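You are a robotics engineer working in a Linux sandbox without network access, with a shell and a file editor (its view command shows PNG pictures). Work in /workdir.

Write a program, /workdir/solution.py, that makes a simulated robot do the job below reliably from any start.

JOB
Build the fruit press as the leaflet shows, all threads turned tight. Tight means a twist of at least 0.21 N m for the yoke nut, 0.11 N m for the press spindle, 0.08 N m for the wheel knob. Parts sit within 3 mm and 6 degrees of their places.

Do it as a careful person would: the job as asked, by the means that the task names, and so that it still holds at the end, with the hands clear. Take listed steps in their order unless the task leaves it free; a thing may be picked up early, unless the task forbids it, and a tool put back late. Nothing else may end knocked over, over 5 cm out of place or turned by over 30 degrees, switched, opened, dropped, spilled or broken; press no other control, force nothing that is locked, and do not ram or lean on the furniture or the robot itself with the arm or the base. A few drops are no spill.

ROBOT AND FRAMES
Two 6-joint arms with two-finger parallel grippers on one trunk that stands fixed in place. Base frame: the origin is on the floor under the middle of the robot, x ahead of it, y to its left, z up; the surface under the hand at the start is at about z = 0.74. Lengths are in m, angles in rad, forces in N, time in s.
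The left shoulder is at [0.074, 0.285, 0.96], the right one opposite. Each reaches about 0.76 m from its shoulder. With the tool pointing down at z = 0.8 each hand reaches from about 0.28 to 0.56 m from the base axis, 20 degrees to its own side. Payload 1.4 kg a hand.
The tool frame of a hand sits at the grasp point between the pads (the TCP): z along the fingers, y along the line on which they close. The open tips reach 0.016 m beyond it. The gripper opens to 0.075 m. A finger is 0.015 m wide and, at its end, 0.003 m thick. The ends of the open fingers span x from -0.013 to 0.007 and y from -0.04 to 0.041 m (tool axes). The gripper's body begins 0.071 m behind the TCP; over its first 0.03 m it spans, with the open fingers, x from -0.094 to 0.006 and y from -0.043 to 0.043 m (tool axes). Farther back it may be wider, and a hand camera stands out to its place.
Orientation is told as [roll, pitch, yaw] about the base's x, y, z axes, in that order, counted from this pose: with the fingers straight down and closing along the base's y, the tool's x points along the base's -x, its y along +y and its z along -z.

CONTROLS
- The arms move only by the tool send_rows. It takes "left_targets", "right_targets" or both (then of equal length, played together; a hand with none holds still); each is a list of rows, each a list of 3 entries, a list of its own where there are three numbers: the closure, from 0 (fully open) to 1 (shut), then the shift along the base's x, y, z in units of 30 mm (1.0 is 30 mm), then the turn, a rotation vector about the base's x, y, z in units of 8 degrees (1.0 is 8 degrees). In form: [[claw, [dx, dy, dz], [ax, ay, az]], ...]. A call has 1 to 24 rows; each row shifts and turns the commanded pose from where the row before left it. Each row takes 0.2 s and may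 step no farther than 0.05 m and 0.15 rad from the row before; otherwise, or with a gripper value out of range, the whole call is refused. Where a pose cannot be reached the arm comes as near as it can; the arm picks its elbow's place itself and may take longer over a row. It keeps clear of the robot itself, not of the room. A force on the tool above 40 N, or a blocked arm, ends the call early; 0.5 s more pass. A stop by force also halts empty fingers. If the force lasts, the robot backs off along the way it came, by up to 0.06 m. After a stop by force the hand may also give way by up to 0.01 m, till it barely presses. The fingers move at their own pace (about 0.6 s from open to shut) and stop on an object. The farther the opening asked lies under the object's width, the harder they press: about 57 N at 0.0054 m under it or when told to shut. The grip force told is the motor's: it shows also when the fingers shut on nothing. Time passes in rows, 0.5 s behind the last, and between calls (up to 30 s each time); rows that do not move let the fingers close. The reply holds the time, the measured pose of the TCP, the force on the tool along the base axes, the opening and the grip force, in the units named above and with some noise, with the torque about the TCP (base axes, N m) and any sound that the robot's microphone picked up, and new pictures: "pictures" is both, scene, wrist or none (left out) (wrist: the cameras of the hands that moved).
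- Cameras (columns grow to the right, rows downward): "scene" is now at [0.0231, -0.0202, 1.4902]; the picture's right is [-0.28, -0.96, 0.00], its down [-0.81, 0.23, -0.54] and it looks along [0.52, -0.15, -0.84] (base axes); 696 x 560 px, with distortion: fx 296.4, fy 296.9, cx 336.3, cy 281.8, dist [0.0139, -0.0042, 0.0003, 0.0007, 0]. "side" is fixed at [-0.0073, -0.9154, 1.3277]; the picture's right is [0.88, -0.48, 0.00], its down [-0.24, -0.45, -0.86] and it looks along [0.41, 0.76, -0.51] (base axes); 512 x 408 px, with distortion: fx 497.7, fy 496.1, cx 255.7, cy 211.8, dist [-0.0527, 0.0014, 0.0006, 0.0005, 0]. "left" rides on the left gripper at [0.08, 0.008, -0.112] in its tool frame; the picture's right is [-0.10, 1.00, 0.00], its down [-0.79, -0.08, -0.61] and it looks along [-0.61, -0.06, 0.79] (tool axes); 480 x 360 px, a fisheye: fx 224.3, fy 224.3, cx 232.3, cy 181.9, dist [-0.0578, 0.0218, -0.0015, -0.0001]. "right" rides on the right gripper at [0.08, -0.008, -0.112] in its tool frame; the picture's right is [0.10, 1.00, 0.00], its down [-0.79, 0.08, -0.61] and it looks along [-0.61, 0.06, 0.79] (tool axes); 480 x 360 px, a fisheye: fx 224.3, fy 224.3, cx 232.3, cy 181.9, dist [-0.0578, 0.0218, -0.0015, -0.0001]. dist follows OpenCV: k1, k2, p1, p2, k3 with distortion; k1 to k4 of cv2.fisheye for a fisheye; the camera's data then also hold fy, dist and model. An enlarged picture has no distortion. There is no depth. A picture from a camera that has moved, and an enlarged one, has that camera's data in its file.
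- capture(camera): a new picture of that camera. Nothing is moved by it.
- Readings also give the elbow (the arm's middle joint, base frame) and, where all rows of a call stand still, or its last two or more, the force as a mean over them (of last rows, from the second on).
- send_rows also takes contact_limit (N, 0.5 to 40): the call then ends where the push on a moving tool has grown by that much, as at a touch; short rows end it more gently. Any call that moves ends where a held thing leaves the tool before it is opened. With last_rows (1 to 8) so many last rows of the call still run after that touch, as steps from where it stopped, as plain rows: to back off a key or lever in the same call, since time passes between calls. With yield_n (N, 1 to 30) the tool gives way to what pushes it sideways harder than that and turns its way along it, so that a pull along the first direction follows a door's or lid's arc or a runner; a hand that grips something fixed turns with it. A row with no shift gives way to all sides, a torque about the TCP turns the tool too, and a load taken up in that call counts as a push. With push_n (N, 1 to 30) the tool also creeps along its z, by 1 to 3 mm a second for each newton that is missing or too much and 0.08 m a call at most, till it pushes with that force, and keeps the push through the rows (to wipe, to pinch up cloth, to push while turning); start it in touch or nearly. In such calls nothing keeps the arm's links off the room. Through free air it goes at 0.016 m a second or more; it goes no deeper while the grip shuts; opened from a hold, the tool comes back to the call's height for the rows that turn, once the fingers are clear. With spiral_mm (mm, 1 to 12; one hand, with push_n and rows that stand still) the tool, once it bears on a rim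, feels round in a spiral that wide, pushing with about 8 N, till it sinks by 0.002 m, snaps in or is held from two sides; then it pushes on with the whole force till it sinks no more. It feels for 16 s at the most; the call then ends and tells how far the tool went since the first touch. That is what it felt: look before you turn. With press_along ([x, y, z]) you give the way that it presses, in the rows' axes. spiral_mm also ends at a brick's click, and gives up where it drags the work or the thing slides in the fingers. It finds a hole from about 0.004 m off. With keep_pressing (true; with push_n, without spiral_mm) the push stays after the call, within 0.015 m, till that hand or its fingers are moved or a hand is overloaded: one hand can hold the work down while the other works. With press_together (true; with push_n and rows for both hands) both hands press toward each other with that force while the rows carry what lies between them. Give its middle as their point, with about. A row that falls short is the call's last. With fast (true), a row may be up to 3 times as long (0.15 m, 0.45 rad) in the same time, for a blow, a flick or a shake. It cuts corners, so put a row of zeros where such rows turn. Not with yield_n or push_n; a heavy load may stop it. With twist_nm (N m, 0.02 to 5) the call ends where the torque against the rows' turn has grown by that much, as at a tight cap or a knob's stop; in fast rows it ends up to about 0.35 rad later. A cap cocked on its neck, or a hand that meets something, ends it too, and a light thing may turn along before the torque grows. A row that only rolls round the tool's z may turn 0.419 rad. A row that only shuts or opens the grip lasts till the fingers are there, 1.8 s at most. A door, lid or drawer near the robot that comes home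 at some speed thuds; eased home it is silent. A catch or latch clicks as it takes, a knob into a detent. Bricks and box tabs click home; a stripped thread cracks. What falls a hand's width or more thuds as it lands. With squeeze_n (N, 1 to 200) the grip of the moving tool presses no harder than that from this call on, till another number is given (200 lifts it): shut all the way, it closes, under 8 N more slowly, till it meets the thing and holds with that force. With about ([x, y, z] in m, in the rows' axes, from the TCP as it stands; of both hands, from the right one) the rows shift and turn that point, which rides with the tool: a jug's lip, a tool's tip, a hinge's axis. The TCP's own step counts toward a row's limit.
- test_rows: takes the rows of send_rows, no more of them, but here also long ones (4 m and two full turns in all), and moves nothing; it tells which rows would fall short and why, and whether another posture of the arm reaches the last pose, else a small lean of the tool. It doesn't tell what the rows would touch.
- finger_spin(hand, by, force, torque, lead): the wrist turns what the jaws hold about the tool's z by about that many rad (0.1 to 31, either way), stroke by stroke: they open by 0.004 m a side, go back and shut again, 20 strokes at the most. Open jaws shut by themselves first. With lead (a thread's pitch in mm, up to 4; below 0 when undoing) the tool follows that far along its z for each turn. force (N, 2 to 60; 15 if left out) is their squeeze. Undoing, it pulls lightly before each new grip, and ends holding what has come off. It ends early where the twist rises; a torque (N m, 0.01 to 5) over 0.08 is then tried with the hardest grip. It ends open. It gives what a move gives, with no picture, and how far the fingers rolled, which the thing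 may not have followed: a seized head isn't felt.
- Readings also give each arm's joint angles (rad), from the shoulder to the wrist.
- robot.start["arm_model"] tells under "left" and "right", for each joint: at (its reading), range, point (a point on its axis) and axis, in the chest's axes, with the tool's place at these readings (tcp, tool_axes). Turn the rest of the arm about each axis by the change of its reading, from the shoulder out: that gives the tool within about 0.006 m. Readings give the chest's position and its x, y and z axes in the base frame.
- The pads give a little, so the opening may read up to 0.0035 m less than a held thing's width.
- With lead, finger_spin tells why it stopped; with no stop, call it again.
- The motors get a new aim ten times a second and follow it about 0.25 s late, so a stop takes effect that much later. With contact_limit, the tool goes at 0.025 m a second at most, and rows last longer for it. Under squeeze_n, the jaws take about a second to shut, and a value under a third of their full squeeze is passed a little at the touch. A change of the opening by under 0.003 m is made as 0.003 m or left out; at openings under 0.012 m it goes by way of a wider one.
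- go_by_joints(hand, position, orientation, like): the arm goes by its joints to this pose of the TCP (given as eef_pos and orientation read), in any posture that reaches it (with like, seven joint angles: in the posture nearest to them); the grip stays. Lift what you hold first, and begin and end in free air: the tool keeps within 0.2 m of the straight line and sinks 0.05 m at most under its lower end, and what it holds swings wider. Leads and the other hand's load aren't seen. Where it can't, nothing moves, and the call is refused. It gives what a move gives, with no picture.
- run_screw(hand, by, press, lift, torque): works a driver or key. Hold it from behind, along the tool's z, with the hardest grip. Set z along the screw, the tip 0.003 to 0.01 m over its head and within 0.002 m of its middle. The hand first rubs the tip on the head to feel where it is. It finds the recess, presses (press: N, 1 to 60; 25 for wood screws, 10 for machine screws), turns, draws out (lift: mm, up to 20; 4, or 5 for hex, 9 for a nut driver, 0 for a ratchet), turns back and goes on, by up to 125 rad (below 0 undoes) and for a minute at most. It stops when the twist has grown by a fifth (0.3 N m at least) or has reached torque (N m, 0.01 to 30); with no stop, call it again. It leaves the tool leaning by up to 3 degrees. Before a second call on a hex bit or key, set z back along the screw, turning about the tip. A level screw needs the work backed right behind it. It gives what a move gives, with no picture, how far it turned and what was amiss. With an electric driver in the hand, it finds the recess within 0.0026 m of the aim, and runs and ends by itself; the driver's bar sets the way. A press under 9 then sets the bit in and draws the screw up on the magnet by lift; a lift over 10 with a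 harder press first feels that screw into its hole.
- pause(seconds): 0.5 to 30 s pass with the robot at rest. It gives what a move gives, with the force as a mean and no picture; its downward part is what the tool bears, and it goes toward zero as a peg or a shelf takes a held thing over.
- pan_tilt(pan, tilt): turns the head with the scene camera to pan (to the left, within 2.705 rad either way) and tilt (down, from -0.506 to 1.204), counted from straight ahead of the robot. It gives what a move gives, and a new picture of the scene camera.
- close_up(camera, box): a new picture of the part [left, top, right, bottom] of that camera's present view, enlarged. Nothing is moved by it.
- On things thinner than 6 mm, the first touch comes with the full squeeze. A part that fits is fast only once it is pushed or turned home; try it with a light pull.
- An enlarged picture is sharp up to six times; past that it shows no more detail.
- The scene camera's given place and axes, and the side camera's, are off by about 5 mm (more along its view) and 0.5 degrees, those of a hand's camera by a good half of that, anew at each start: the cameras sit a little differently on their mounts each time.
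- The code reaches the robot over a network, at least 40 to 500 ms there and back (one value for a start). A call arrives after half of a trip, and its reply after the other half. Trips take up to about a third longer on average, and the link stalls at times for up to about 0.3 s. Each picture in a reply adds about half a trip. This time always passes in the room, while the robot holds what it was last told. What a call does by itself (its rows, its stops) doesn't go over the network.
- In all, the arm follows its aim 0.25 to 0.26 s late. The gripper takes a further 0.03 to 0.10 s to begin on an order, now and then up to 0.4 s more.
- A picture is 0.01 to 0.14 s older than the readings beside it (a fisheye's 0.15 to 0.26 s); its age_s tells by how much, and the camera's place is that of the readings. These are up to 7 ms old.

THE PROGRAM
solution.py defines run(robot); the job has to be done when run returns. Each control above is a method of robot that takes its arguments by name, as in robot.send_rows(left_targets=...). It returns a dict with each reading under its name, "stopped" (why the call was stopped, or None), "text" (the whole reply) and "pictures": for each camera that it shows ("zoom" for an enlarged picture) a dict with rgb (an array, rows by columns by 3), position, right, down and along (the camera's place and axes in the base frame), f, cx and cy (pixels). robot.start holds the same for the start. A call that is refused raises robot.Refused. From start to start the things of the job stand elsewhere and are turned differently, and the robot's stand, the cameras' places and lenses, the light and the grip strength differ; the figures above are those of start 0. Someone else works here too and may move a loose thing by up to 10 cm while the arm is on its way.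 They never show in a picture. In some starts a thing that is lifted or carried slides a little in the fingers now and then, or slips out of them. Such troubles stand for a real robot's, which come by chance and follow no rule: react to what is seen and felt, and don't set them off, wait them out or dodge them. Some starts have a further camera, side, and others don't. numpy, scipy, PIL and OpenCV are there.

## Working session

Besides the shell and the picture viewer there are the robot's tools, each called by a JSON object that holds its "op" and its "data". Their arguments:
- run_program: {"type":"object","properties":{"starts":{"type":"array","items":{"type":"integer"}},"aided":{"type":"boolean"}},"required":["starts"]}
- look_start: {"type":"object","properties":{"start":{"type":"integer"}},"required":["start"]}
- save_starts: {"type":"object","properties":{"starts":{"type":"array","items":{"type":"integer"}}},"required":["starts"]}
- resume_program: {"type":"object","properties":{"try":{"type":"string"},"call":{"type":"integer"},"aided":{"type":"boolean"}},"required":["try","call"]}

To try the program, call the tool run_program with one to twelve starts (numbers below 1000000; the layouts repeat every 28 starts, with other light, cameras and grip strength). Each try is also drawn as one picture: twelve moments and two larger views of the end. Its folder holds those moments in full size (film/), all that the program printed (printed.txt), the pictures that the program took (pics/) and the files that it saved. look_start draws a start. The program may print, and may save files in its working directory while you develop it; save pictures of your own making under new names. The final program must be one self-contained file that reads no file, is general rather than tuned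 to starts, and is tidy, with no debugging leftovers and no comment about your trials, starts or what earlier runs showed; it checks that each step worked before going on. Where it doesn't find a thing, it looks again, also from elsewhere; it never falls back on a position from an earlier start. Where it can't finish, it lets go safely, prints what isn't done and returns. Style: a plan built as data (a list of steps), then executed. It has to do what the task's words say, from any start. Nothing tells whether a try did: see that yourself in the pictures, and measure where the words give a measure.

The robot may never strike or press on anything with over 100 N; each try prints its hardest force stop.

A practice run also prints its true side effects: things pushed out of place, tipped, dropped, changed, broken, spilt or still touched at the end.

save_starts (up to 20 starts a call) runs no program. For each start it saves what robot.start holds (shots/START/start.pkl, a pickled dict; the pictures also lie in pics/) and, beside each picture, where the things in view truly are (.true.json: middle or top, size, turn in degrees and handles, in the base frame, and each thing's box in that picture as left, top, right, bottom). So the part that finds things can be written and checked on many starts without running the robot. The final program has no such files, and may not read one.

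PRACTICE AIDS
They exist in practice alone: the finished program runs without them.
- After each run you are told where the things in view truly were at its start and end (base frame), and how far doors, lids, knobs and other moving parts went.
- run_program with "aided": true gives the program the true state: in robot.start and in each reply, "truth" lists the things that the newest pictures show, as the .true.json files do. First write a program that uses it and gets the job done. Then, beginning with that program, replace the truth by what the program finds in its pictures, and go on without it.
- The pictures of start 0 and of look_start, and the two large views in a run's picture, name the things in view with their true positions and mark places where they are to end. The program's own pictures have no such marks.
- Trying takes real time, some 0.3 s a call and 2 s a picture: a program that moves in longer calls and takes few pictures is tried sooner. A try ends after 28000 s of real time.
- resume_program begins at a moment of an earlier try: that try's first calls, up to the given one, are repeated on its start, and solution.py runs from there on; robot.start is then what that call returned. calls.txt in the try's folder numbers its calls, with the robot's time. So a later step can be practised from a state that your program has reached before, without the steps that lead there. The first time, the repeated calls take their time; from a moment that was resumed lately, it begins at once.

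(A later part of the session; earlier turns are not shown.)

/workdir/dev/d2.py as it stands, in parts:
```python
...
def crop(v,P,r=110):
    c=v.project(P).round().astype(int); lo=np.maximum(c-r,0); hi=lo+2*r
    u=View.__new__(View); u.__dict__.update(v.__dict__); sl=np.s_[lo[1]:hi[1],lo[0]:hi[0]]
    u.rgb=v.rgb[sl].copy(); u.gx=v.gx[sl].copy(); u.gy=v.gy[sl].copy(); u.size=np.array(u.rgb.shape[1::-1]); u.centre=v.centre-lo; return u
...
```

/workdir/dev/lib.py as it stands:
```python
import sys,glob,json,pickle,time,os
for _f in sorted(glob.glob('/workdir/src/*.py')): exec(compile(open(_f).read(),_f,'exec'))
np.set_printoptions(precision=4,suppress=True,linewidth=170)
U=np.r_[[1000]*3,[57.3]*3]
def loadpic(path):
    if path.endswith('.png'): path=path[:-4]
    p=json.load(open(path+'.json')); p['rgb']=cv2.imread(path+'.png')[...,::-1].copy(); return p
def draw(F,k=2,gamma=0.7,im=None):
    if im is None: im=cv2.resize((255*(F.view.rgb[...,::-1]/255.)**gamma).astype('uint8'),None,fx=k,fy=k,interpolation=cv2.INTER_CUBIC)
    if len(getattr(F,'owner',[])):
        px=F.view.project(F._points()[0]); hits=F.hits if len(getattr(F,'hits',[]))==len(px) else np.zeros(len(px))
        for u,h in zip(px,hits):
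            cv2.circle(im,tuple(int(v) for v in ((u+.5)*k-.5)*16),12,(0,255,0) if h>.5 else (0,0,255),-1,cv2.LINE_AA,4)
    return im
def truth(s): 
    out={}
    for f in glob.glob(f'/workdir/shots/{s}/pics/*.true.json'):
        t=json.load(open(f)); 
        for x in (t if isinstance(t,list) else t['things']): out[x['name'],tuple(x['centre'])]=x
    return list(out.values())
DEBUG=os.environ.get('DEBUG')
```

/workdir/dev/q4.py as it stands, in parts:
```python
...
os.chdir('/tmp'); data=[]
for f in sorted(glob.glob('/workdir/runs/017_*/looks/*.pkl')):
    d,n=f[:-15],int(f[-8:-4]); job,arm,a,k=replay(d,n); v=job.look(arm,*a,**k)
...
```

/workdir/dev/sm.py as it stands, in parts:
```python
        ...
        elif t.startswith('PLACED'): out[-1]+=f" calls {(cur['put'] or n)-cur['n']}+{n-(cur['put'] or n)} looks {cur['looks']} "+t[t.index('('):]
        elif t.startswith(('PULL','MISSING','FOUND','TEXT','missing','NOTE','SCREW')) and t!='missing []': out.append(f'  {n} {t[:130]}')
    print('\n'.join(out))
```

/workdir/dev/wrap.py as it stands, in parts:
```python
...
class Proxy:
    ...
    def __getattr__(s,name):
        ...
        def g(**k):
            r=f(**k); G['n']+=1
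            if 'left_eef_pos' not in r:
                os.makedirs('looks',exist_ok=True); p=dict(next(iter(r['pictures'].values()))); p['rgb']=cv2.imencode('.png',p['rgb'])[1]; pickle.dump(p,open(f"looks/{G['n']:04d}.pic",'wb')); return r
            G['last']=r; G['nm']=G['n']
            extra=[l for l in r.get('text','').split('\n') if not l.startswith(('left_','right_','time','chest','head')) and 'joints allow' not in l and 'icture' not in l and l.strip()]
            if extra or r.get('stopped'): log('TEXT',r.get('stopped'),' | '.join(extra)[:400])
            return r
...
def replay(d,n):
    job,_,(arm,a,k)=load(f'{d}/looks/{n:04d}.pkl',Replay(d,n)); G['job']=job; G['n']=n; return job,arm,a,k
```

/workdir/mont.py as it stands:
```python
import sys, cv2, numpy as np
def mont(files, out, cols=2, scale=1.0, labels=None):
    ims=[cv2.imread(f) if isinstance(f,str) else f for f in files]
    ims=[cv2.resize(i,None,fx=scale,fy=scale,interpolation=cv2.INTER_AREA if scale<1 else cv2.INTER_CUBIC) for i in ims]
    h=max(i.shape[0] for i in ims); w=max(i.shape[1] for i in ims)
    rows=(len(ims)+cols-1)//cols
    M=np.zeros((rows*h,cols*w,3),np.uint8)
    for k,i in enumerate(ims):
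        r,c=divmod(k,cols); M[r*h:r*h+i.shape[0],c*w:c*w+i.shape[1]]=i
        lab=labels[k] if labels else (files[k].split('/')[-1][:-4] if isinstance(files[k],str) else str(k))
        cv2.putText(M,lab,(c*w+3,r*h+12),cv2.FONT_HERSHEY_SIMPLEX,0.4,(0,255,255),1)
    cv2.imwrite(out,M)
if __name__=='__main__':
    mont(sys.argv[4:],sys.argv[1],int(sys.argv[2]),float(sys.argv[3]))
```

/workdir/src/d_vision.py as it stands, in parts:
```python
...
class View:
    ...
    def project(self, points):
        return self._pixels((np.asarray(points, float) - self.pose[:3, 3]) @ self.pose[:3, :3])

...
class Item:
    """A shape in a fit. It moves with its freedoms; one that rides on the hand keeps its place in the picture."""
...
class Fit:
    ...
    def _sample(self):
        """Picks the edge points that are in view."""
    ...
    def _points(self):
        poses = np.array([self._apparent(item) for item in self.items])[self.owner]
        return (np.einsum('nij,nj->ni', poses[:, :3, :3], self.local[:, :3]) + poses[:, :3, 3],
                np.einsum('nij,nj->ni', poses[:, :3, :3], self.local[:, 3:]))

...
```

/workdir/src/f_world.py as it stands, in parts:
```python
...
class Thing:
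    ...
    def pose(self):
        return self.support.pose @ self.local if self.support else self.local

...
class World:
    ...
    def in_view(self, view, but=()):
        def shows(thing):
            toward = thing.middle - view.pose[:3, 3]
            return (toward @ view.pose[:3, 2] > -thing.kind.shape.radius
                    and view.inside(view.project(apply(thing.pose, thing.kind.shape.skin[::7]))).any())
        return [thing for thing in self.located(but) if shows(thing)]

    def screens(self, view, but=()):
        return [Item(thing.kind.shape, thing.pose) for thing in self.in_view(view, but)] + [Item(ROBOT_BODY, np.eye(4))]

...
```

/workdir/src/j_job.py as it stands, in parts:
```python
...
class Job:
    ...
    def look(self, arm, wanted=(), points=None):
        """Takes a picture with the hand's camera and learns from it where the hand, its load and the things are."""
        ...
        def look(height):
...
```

```bash
cd /workdir; python3 dev/sm.py runs/018_*
```

```text
== runs/018_start0
10 thrust cap right 0/0 10/10 0.9 >table @6 put@22 calls 12+8 looks 7 (-0.9 2.0 0.0 0.0 0.0 0.0)
30 knob right 0/0 10/10 0.9 >table @29 put@37 calls 7+8 looks 4 (-0.8 -1.0 0.0 0.0 0.0 -0.0)
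  45 PULL (-116.1 -30.2 0.0)
  68 TEXT stopped in row 2 (right hand): the arm was blocked; the commanded pose is now the measured one stops so far: 1 | stopped in r
  69 TEXT None stops so far: 1
  70 TEXT None stops so far: 1
  71 TEXT None right hand out of reach, approached as far as the arm can: row 1 (row 1: the arm can't take that pose from this posture;
  72 TEXT None stops so far: 1
  73 PULL (-18.2 -8.2 0.0)
  74 TEXT None stops so far: 1
  75 TEXT None stops so far: 1
  78 TEXT None stops so far: 1
  79 TEXT None stops so far: 1
  80 TEXT None stops so far: 1
  81 TEXT None stops so far: 1
  82 TEXT None stops so far: 1
  83 TEXT None stops so far: 1
  84 TEXT None stops so far: 1
  85 TEXT None stops so far: 1
  86 TEXT None stops so far: 1
  87 TEXT None stops so far: 1
  88 TEXT None stops so far: 1
  89 TEXT None stops so far: 1
  90 TEXT None stops so far: 1
  91 TEXT None stops so far: 1
  92 TEXT None stops so far: 1
93 sieve right 0/0 10/10 1.5 @92
  94 TEXT None stops so far: 1
  95 TEXT None stops so far: 1
  98 TEXT None stops so far: 1
  99 TEXT None stops so far: 1
  100 TEXT None stops so far: 1 put@100
  101 TEXT None stops so far: 1
  102 TEXT None stops so far: 1
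  103 TEXT None stops so far: 1
  105 TEXT None stops so far: 1
  106 TEXT None stops so far: 1
  108 TEXT None stops so far: 1
  109 TEXT None stops so far: 1
  110 TEXT None stops so far: 1
  111 TEXT None stops so far: 1 calls 7+12 looks 5 (0.2 -0.4 -0.0 0.3 0.1 -0.0)
112 stave 10 right 0/0 10/10 1.4 @111
  113 TEXT None stops so far: 1
  114 TEXT None stops so far: 1
  118 TEXT None stops so far: 1
  119 TEXT None stops so far: 1
  120 TEXT None stops so far: 1 put@120
  121 TEXT None stops so far: 1
  122 TEXT None stops so far: 1
  123 TEXT None stops so far: 1
  125 TEXT None stops so far: 1
  126 TEXT None stops so far: 1
  128 TEXT None stops so far: 1
  129 TEXT None stops so far: 1
  130 TEXT None stops so far: 1
  131 TEXT None stops so far: 1 calls 8+12 looks 6 (-0.2 0.8 0.1 0.2 -0.3 2.2)
132 stave 9 right 0/0 10/10 1.2 @131
  133 TEXT None stops so far: 1
  136 TEXT None stops so far: 1
  137 TEXT None stops so far: 1 put@137
  138 TEXT None stops so far: 1
  139 TEXT None stops so far: 1
  141 TEXT None stops so far: 1
  142 TEXT None stops so far: 1
  143 TEXT None stops so far: 1
  145 TEXT None stops so far: 1
  146 TEXT None stops so far: 1
  147 TEXT None stops so far: 1
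  148 TEXT None stops so far: 1 calls 5+12 looks 5 (0.2 0.4 -0.2 0.3 0.1 0.1)
149 stave 8 right 0/0 10/10 1.3 @148
  150 TEXT None stops so far: 1
  151 TEXT None stops so far: 1
  154 TEXT None stops so far: 1
  155 TEXT None stops so far: 1
  156 TEXT None stops so far: 1 put@156
  157 TEXT None stops so far: 1
  158 TEXT None stops so far: 1
  160 TEXT None stops so far: 1
  161 TEXT None stops so far: 1
  163 TEXT None stops so far: 1
  164 TEXT None stops so far: 1
  165 TEXT None stops so far: 1
  166 TEXT None stops so far: 1 calls 7+11 looks 5 (0.0 0.5 0.2 0.2 -0.2 0.3)
167 stave 7 right 10/10 10/10 1.4 @166
  168 TEXT None stops so far: 1
  169 TEXT None stops so far: 1
  173 TEXT None stops so far: 1
  174 TEXT None stops so far: 1 put@174
  175 TEXT None stops so far: 1
  176 TEXT None stops so far: 1
  177 TEXT None stops so far: 1
  179 TEXT None stops so far: 1
  180 TEXT None stops so far: 1
  182 TEXT None stops so far: 1
  183 TEXT None stops so far: 1
  184 TEXT None stops so far: 1
  185 TEXT None stops so far: 1
  186 TEXT None stops so far: 1
  187 TEXT None stops so far: 1 calls 7+14 looks 6 (1.8 0.3 0.0 -0.3 -1.9 -0.1)
188 stave 5 right 10/10 10/10 1.9 @187
  189 TEXT None stops so far: 1
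  190 TEXT None stops so far: 1
  193 TEXT None stops so far: 1
  194 TEXT None stops so far: 1
  195 TEXT None stops so far: 1 put@195
  196 TEXT None stops so far: 1
  197 TEXT None stops so far: 1
  198 TEXT None stops so far: 1
  200 TEXT None stops so far: 1
  201 TEXT None stops so far: 1
  203 TEXT None stops so far: 1
  204 TEXT None stops so far: 1
  205 TEXT None stops so far: 1
  206 TEXT None stops so far: 1 calls 7+12 looks 5 (-0.3 0.4 -0.2 -0.1 0.5 0.5)
207 stave 6 right 10/10 10/10 1.4 @206
  208 TEXT None stops so far: 1
  209 TEXT None stops so far: 1
  212 TEXT None stops so far: 1
  213 TEXT None stops so far: 1
  214 TEXT None stops so far: 1 put@214
  215 TEXT None stops so far: 1
  216 TEXT None stops so far: 1
  218 TEXT None stops so far: 1
  219 TEXT None stops so far: 1
  220 TEXT None stops so far: 1
  222 TEXT None stops so far: 1
  223 TEXT None stops so far: 1
  224 TEXT None stops so far: 1
  225 TEXT None stops so far: 1 calls 7+12 looks 5 (-1.1 -0.2 0.1 -0.2 0.8 3.8)
226 stave 4 right 10/10 10/10 1.6 @225
  227 TEXT None stops so far: 1
  228 TEXT None stops so far: 1
  231 TEXT None stops so far: 1
  232 TEXT None stops so far: 1 put@232
  233 TEXT None stops so far: 1
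  234 TEXT None stops so far: 1
  236 TEXT None stops so far: 1
  237 TEXT None stops so far: 1
  238 TEXT None stops so far: 1
  240 TEXT None stops so far: 1
  241 TEXT None stops so far: 1
  242 TEXT None stops so far: 1
  243 TEXT None stops so far: 1 calls 6+12 looks 5 (-0.3 -0.2 -0.1 0.1 -0.1 -0.7)
244 stave 3 right 0/0 10/10 1.8 @243
  245 TEXT None stops so far: 1
  246 TEXT None stops so far: 1
  249 TEXT None stops so far: 1
  250 TEXT None stops so far: 1
  251 TEXT None stops so far: 1 put@251
  252 TEXT None stops so far: 1
  253 TEXT None stops so far: 1
  255 TEXT None stops so far: 1
  256 TEXT None stops so far: 1
  258 TEXT None stops so far: 1
  259 TEXT None stops so far: 1
  260 TEXT None stops so far: 1
  261 TEXT None stops so far: 1 calls 7+11 looks 5 (0.0 0.2 -0.0 0.3 0.5 0.5)
262 stave 2 right 10/10 10/6 2.0 @261
  263 TEXT None stops so far: 1
  264 TEXT None stops so far: 1
  267 TEXT None stops so far: 1
  268 TEXT None stops so far: 1 put@268
  269 TEXT None stops so far: 1
  270 TEXT None stops so far: 1
  272 TEXT None stops so far: 1
  273 TEXT None stops so far: 1
  274 TEXT None stops so far: 1
  276 TEXT None stops so far: 1
  277 TEXT None stops so far: 1
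  278 TEXT None stops so far: 1
  279 TEXT None stops so far: 1 calls 6+12 looks 5 (0.2 0.7 0.4 -0.1 -0.4 1.4)
280 stave 1 right 20/20 10/10 2.3 @279
  281 TEXT None stops so far: 1
  282 TEXT None stops so far: 1
  285 TEXT None stops so far: 1
  286 TEXT None stops so far: 1 put@286
  287 TEXT None stops so far: 1
  288 TEXT None stops so far: 1
  289 TEXT None stops so far: 1
  291 TEXT None stops so far: 1
  292 TEXT None stops so far: 1
  293 TEXT None stops so far: 1
  295 TEXT None stops so far: 1
  296 TEXT None stops so far: 1
  297 TEXT None stops so far: 1
  298 TEXT None stops so far: 1 calls 6+13 looks 5 (1.2 0.4 0.1 -0.3 -1.3 -1.9)
299 hoop left 50/50 10/10 8.9 @298
  300 TEXT None stops so far: 1
  301 TEXT None stops so far: 1
  302 TEXT None stops so far: 1
  304 TEXT None left hand out of reach, approached as far as the arm can: row 7 (row 7: the arm would meet the robot's body; short by 0.
  306 TEXT None stops so far: 1
  308 TEXT None stops so far: 1
  311 TEXT None stops so far: 1
  312 TEXT None stops so far: 1
  313 TEXT None stops so far: 1
  314 TEXT None stops so far: 1 put@314
  315 TEXT None stops so far: 1
  316 TEXT None stops so far: 1
  318 TEXT None stops so far: 1
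  319 TEXT None stops so far: 1
  321 TEXT None stops so far: 1
  322 TEXT None stops so far: 1
  323 TEXT None stops so far: 1
  324 TEXT None stops so far: 1 calls 15+11 looks 8 (2.5 -0.3 0.3 0.0 -0.2 -0.2)
== runs/018_start2
  13 PULL (-29.8 3.2 0.0)
37 sieve right 0/0 10/10 1.0 @36 put@44 calls 7+10 looks 5 (0.3 0.6 0.1 0.0 -0.3 0.1)
54 stave 10 right 0/0 10/10 1.1 @53 put@61 calls 7+11 looks 5 (0.1 0.3 0.0 0.4 -0.3 0.1)
72 stave 9 right 0/0 10/10 1.2 @71
  79 NOTE mishap the stave 9 is not where it was
  79 MISSING stave 9
  !lib.Missing: the stave 9 is not where it was
  !lib.Failed: the stave 9 cannot be found
== runs/018_start3
13 thrust cap right 0/0 10/10 0.9 >table @6 put@25 calls 12+8 looks 7 (1.0 0.0 0.0 0.0 0.0 -0.0)
33 first nut right 20/20 10/10 2.4 >table @32 put@42 calls 9+8 looks 4 (-0.3 -3.7 0.0 0.0 0.0 -0.0)
50 second nut right 0/0 10/10 0.9 >table @49 put@57 calls 7+8 looks 4 (-2.9 -2.4 0.0 0.0 0.0 -0.0)
  65 PULL (-159.9 -5.1 0.0)
98 sieve left 10/10 10/10 1.2 @97 put@112 calls 14+11 looks 8 (0.3 -0.1 0.2 -0.3 -0.1 0.1)
123 press block right 20/20 10/10 2.2 @122 put@131 calls 8+12 looks 5 (2.3 -0.5 -0.3 -0.0 -0.9 -0.0)
143 thrust cap right 0/1 10/10 1.1 @142 put@149 calls 6+10 looks 5 (-1.0 -1.0 -0.7 0.5 1.3 -0.0)
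159 yoke right 0/0 10/10 8.8 >table @158 put@165 calls 6+9 looks 4 (-0.1 -2.4 0.0 0.0 0.0 -1.1)
174 yoke right 10/10 10/10 1.9 @173
  176 TEXT None right hand out of reach, approached as far as the arm can: row 21 (row 21: joint 4 at its end (1 is at the shoulder); sh
  177 TEXT None right hand out of reach, approached as far as the arm can: row 2 (row 2: joint 4 at its end (1 is at the shoulder); shor put@186 calls 12+11 looks 6 (1.5 -0.2 -2.4 0.1 -0.3 0.3)
197 yoke right 10/10 10/10 1.6 @196 put@204 calls 7+11 looks 6 (1.6 0.4 -2.6 0.2 -0.4 -0.0)
215 yoke right 10/10 10/10 1.6 @214 put@222 calls 7+12 looks 6 (-1.5 -0.0 -2.1 2.0 -1.8 0.3)
234 first nut right 0/0 10/10 1.3 @233 put@242 screw@250
  !KeyError: 'no screwing yet'
== runs/018_start5
13 sieve right 0/0 10/10 1.0 @6 put@25 calls 12+11 looks 8 (-0.7 0.1 -0.0 -0.1 -0.2 -0.0)
36 press block right 0/0 10/10 0.9 @35 put@43 calls 7+12 looks 5 (1.1 1.2 -0.5 -0.1 -0.2 -0.0)
55 thrust cap right 0/0 10/10 1.2 @54 put@63 calls 8+11 looks 6 (0.1 -1.2 -0.6 -1.1 0.9 0.0)
74 yoke right 0/0 10/10 1.2 @73 put@81 calls 7+12 looks 5 (0.5 -0.2 -2.9 -0.6 0.0 0.0)
93 yoke right 1/0 10/10 1.4 @92 put@100 put@109
  117 NOTE mishap the yoke does not go all the way down
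117 yoke right 1/0 10/10 1.4 @116 put@123 calls 6+11 looks 5 (0.5 -0.5 -3.0 -0.4 -0.1 -0.0)
134 yoke right 0/0 10/10 1.4 @133 put@141 put@150
  158 NOTE mishap the yoke does not go all the way down
158 yoke right 1/0 10/10 1.4 @157 put@164 calls 6+11 looks 5 (0.6 -0.5 -2.9 -0.4 -0.1 0.0)
175 yoke right 0/0 10/10 1.4 @174 put@182 put@201
  207 NOTE mishap the yoke does not go all the way down
  !lib.Failed: the yoke does not go all the way down
  !lib.Failed: the yoke does not go all the way down
```

```bash
cd /workdir; sed -i "s/and 'joints allow' not in l/and 'joints allow' not in l and 'stops so far' not in l/" dev/wrap.py; sed -i "s/and t!='missing \[\]'/and t!='missing []' and t.strip()!='TEXT None stops so far: 1'/" dev/sm.py; grep -h '^\[7[5-9]\]' runs/018_start2/log.txt | grep LOOK | cut -c1-170; grep -h '^\[30[3-4]\]' runs/018_start0/log.txt | cut -c1-330;  python3 mont.py v/a.jpg 3 0.7 runs/018_start2/ov/007[679].jpg $(ls runs/018_start3/ov/0{18[89],19[0-7]}.jpg 2>/dev/null | head -3)
```

```text
[76]  LOOK r corr (0.1 1.1 -0.7) (0.3 -0.5 0.2) rack:322/88/87 yoke:225/79/76 block:178/88/80 holder:143/83/79 0.2s
[77]  LOOK r corr (-0.5 0.3 0.3) (0.2 -0.0 0.0) rack:478/79/75(-0.3 -0.4 0.0) 9:266/66/20(-0.4 -0.3 0.0) yoke:337/89/82 8:238/54/52 0.2s
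[78]  LOOK r corr (-0.1 0.0 0.0) (0.0 -0.0 0.0) rack:479/78/75(-0.0 0.0 0.0) 9:174/76/15(0.0 0.0 0.0) yoke:337/89/82 8:238/63/59 0.2s
[79]  LOOK r corr (0.1 -0.3 -0.1) (-0.1 -0.0 0.0) rack:323/87/87(-0.1 0.4 0.0) 9:97/81/35(0.0 0.3 0.0) yoke:225/79/77 block:178/87/78 0.2s
[303]  LOOK l corr (-3.1 12.9 -4.6) (-1.4 3.3 1.3) rack:136/69/44 wheel:123/55/43 sieve:119/42/36 base:115/70/68 0.3s
[304] TEXT None left hand out of reach, approached as far as the arm can: row 7 (row 7: the arm would meet the robot's body; short by 0.039 m and 0.07 rad) | stops so far: 1
[304]  l rows9 z274 lag (24.0 27.7 4.7) (2.4 2.9 -4.1) F (0 2 -1) M (-0.02 0.02 0.00) w69.9
```

View /workdir/v/a.jpg

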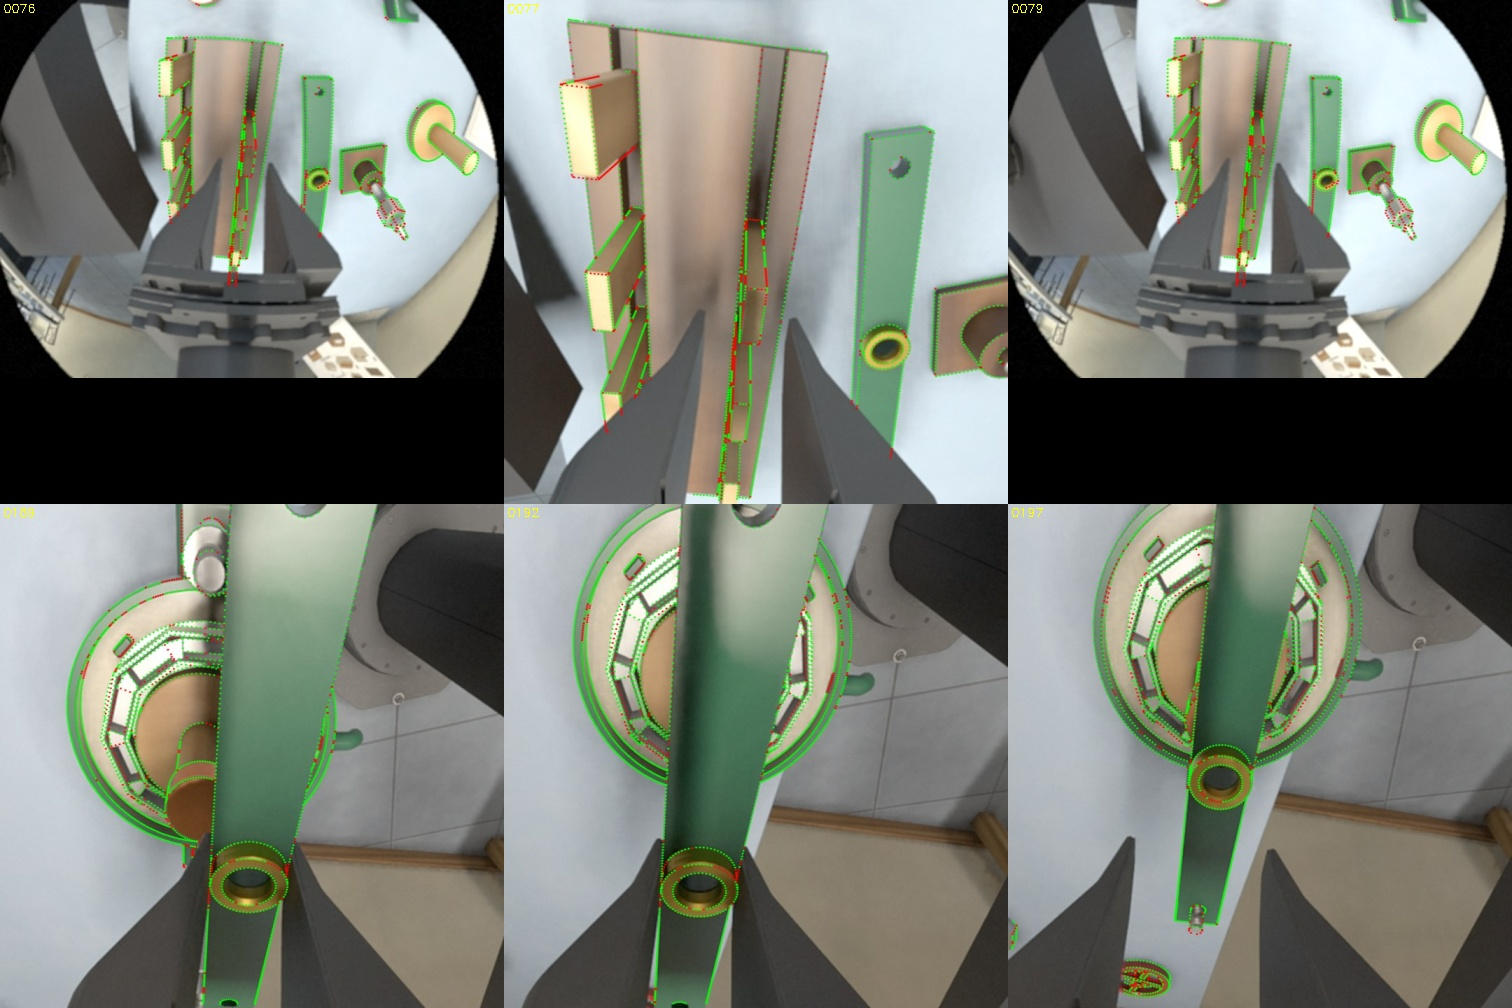

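```bash
cd /workdir; cat > dev/crop.py <<'EOF'
from wrap import *
# crop.py out  run:look:expr:half_mm[:o] ...   expr gives a world point from w (world), arm
ims=[]; os.chdir('/tmp')
for spec in sys.argv[2:]:
    r,n,e,h,*o=spec.split(':'); job,arm,a,k=replay('/workdir/runs/'+r,int(n)); v=job.look(arm,*a,**k); w=job.world
    held=lambda:arm.pose@arm.hold
    P=eval(e); P=P[:3,3] if P.ndim==2 else P; c=v.project(P); s=200/(float(h)*MM*v.focal[0]/norm(P-v.pose[:3,3]))
    M=np.array([[s,0,200-s*c[0]],[0,s,200-s*c[1]]]); im=cv2.warpAffine((255*(v.rgb[...,::-1]/255.)**.7).astype('uint8'),M,(400,400),flags=cv2.INTER_CUBIC)
    if o:
        F=Fit(v,[Item(t.kind.shape,t.pose) for t in w.in_view(v)]+([Item(arm.held.kind.shape,held())] if arm.held else []),None,arm.screens()); F._sample()
        for u in v.project(F._points()[0]): cv2.circle(im,tuple((((u-c)*s+200)*16).astype(int).tolist()),18,(255,0,255),-1,cv2.LINE_AA,4)
    cv2.putText(im,n,(3,12),0,.45,(0,255,255)); ims.append(im)
while len(ims)%4 and len(ims)>4: ims.append(ims[0]*0)
cv2.imwrite('/workdir/v/'+sys.argv[1],np.vstack([np.hstack(ims[i:i+4]) for i in range(0,len(ims),4)]),[1,90])
EOF
grep -h 'LOOK' runs/018_start3/log.txt | awk -F'[][]' '($2>143&&$2<160)||$2>234' | cut -c1-190; cd dev;  export OMP_NUM_THREADS=1 OPENBLAS_NUM_THREADS=1; S='min([apply(w.base.pose,(s*.0942,0,.165)) for s in (1,-1)],key=lambda p:norm(p-arm.pose[:3,3]))'; S='apply(w.base.pose,(np.sign(apply(inv(w.base.pose),arm.pose[:3,3])[0])*.0942,0,.165))'; sed -i "s/spec.split(':')/spec.split(';')/" crop.py; python3 crop.py a.jpg "018_start3;245;$S;25" "018_start3;245;$S;25;o" "018_start3;239;w.nuts[0].middle;25" "018_start3;239;w.nuts[0].middle;25;o" "018_start3;147;w.cap.middle;28" "018_start3;152;w.block.pose@at(z=90);35;o" "018_start3;159;w.cap.middle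;28;o" "018_start3;189;apply(w.base.pose,(-.0942,0,.16));25"
```

```text
[145]  LOOK r corr (1.8 2.0 1.3) (0.5 -0.7 -0.1) yoke:253/88/74 rack:213/82/77 7:191/75/69 spindle:150/49/47 0.2s
[146]  LOOK r corr (-0.3 -0.2 0.3) (-0.2 -0.0 0.0) cap:160/79/73(0.3 -0.3 0.0) rack:218/80/73 yoke:179/91/82 7:124/53/46 0.1s
[152]  LOOK r corr (2.0 -2.4 -1.7) (-0.5 -0.3 -0.0) base:1327/76/65(-0.4 -0.5 0.0) sieve:1913/73/70 block:379/79/76 yoke:85/89/83 held 157/82/70 d(-0.9 0.1 0.5 -0.1 0.6 -0.0) 0.5s
[154]  LOOK r corr (-0.2 -0.3 0.1) (-0.1 0.1 0.1) base:1296/76/65(-0.1 -0.1 0.0) sieve:1846/79/77 block:340/81/77 yoke:79/90/84 held 157/79/65 d(0.1 -0.1 -0.1 -0.4 -0.2 0.0) 0.4s
[159]  LOOK r corr (0.2 0.3 0.1) (0.1 -0.1 -0.0) sieve:1916/79/75(0.3 0.1 0.0) base:1740/79/77(0.3 0.1 0.0) block:313/85/81(-0.1 0.3 -0.1) cap:160/77/66(-1.2 0.3 -0.8) 0.4s
[237]  LOOK r corr (2.5 -0.5 3.1) (0.1 -0.5 -0.6) holder:214/89/86 spindle:151/47/45 rack:150/55/44 nut:81/81/80 0.2s
[238]  LOOK r corr (-0.3 -0.1 -0.1) (-0.0 0.0 -0.1) nut:160/68/64(-0.3 0.4 0.0) holder:181/86/81 knob:105/49/30 0.1s
[240]  LOOK r corr (0.4 -0.5 -0.5) (-0.1 -0.1 0.1) nut:159/69/66(-0.0 -0.5 0.0) holder:113/81/78 knob:90/43/21 0.1s
[246]  LOOK r corr (-2.4 2.2 -1.6) (-0.6 0.5 0.5) base:495/67/64(-0.2 0.4 0.0) sieve:649/73/68 yoke:610/84/75 rack:125/88/87 held 133/56/54 d(1.8 0.4 -0.3 -0.4 2.3 0.1) 0.4s
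[248]  LOOK r corr (-0.2 -0.6 0.0) (0.0 -0.1 -0.0) base:530/71/65(0.2 -0.3 0.0) sieve:704/74/69 yoke:560/80/71 block:133/75/72 held 131/52/49 d(0.3 -0.1 -0.1 -0.1 -0.3 0.0) 0.3sTraceback (most recent call last):
  File "/workdir/dev/crop.py", line 5, in <module>
    r,n,e,h,*o=spec.split(';'); job,arm,a,k=replay('/workdir/runs/'+r,int(n)); v=job.look(arm,*a,**k); w=job.world
                                            ~~~~~~^^^^^^^^^^^^^^^^^^^^^^^^^^^
  File "/workdir/dev/wrap.py", line 91, in replay
    job,_,(arm,a,k)=load(f'{d}/looks/{n:04d}.pkl',Replay(d,n)); G['job']=job; G['n']=n; return job,arm,a,k
                    ~~~~^^^^^^^^^^^^^^^^^^^^^^^^^^^^^^^^^^^^^^
  File "/workdir/dev/wrap.py", line 35, in load
    with gzip.open(k if '/' in k else f'/workdir/states/{k}.pkl','rb') as f: return P(f).load()
         ~~~~~~~~~^^^^^^^^^^^^^^^^^^^^^^^^^^^^^^^^^^^^^^^^^^^^^^^^^^^^
    binary_file = GzipFile(filename, gz_mode, compresslevel)
    fileobj = self.myfileobj = builtins.open(filename, mode or 'rb')
                               ~~~~~~~~~~~~~^^^^^^^^^^^^^^^^^^^^^^^^
FileNotFoundError: [Errno 2] No such file or directory: '/workdir/runs/018_start3/looks/0245.pkl'
```

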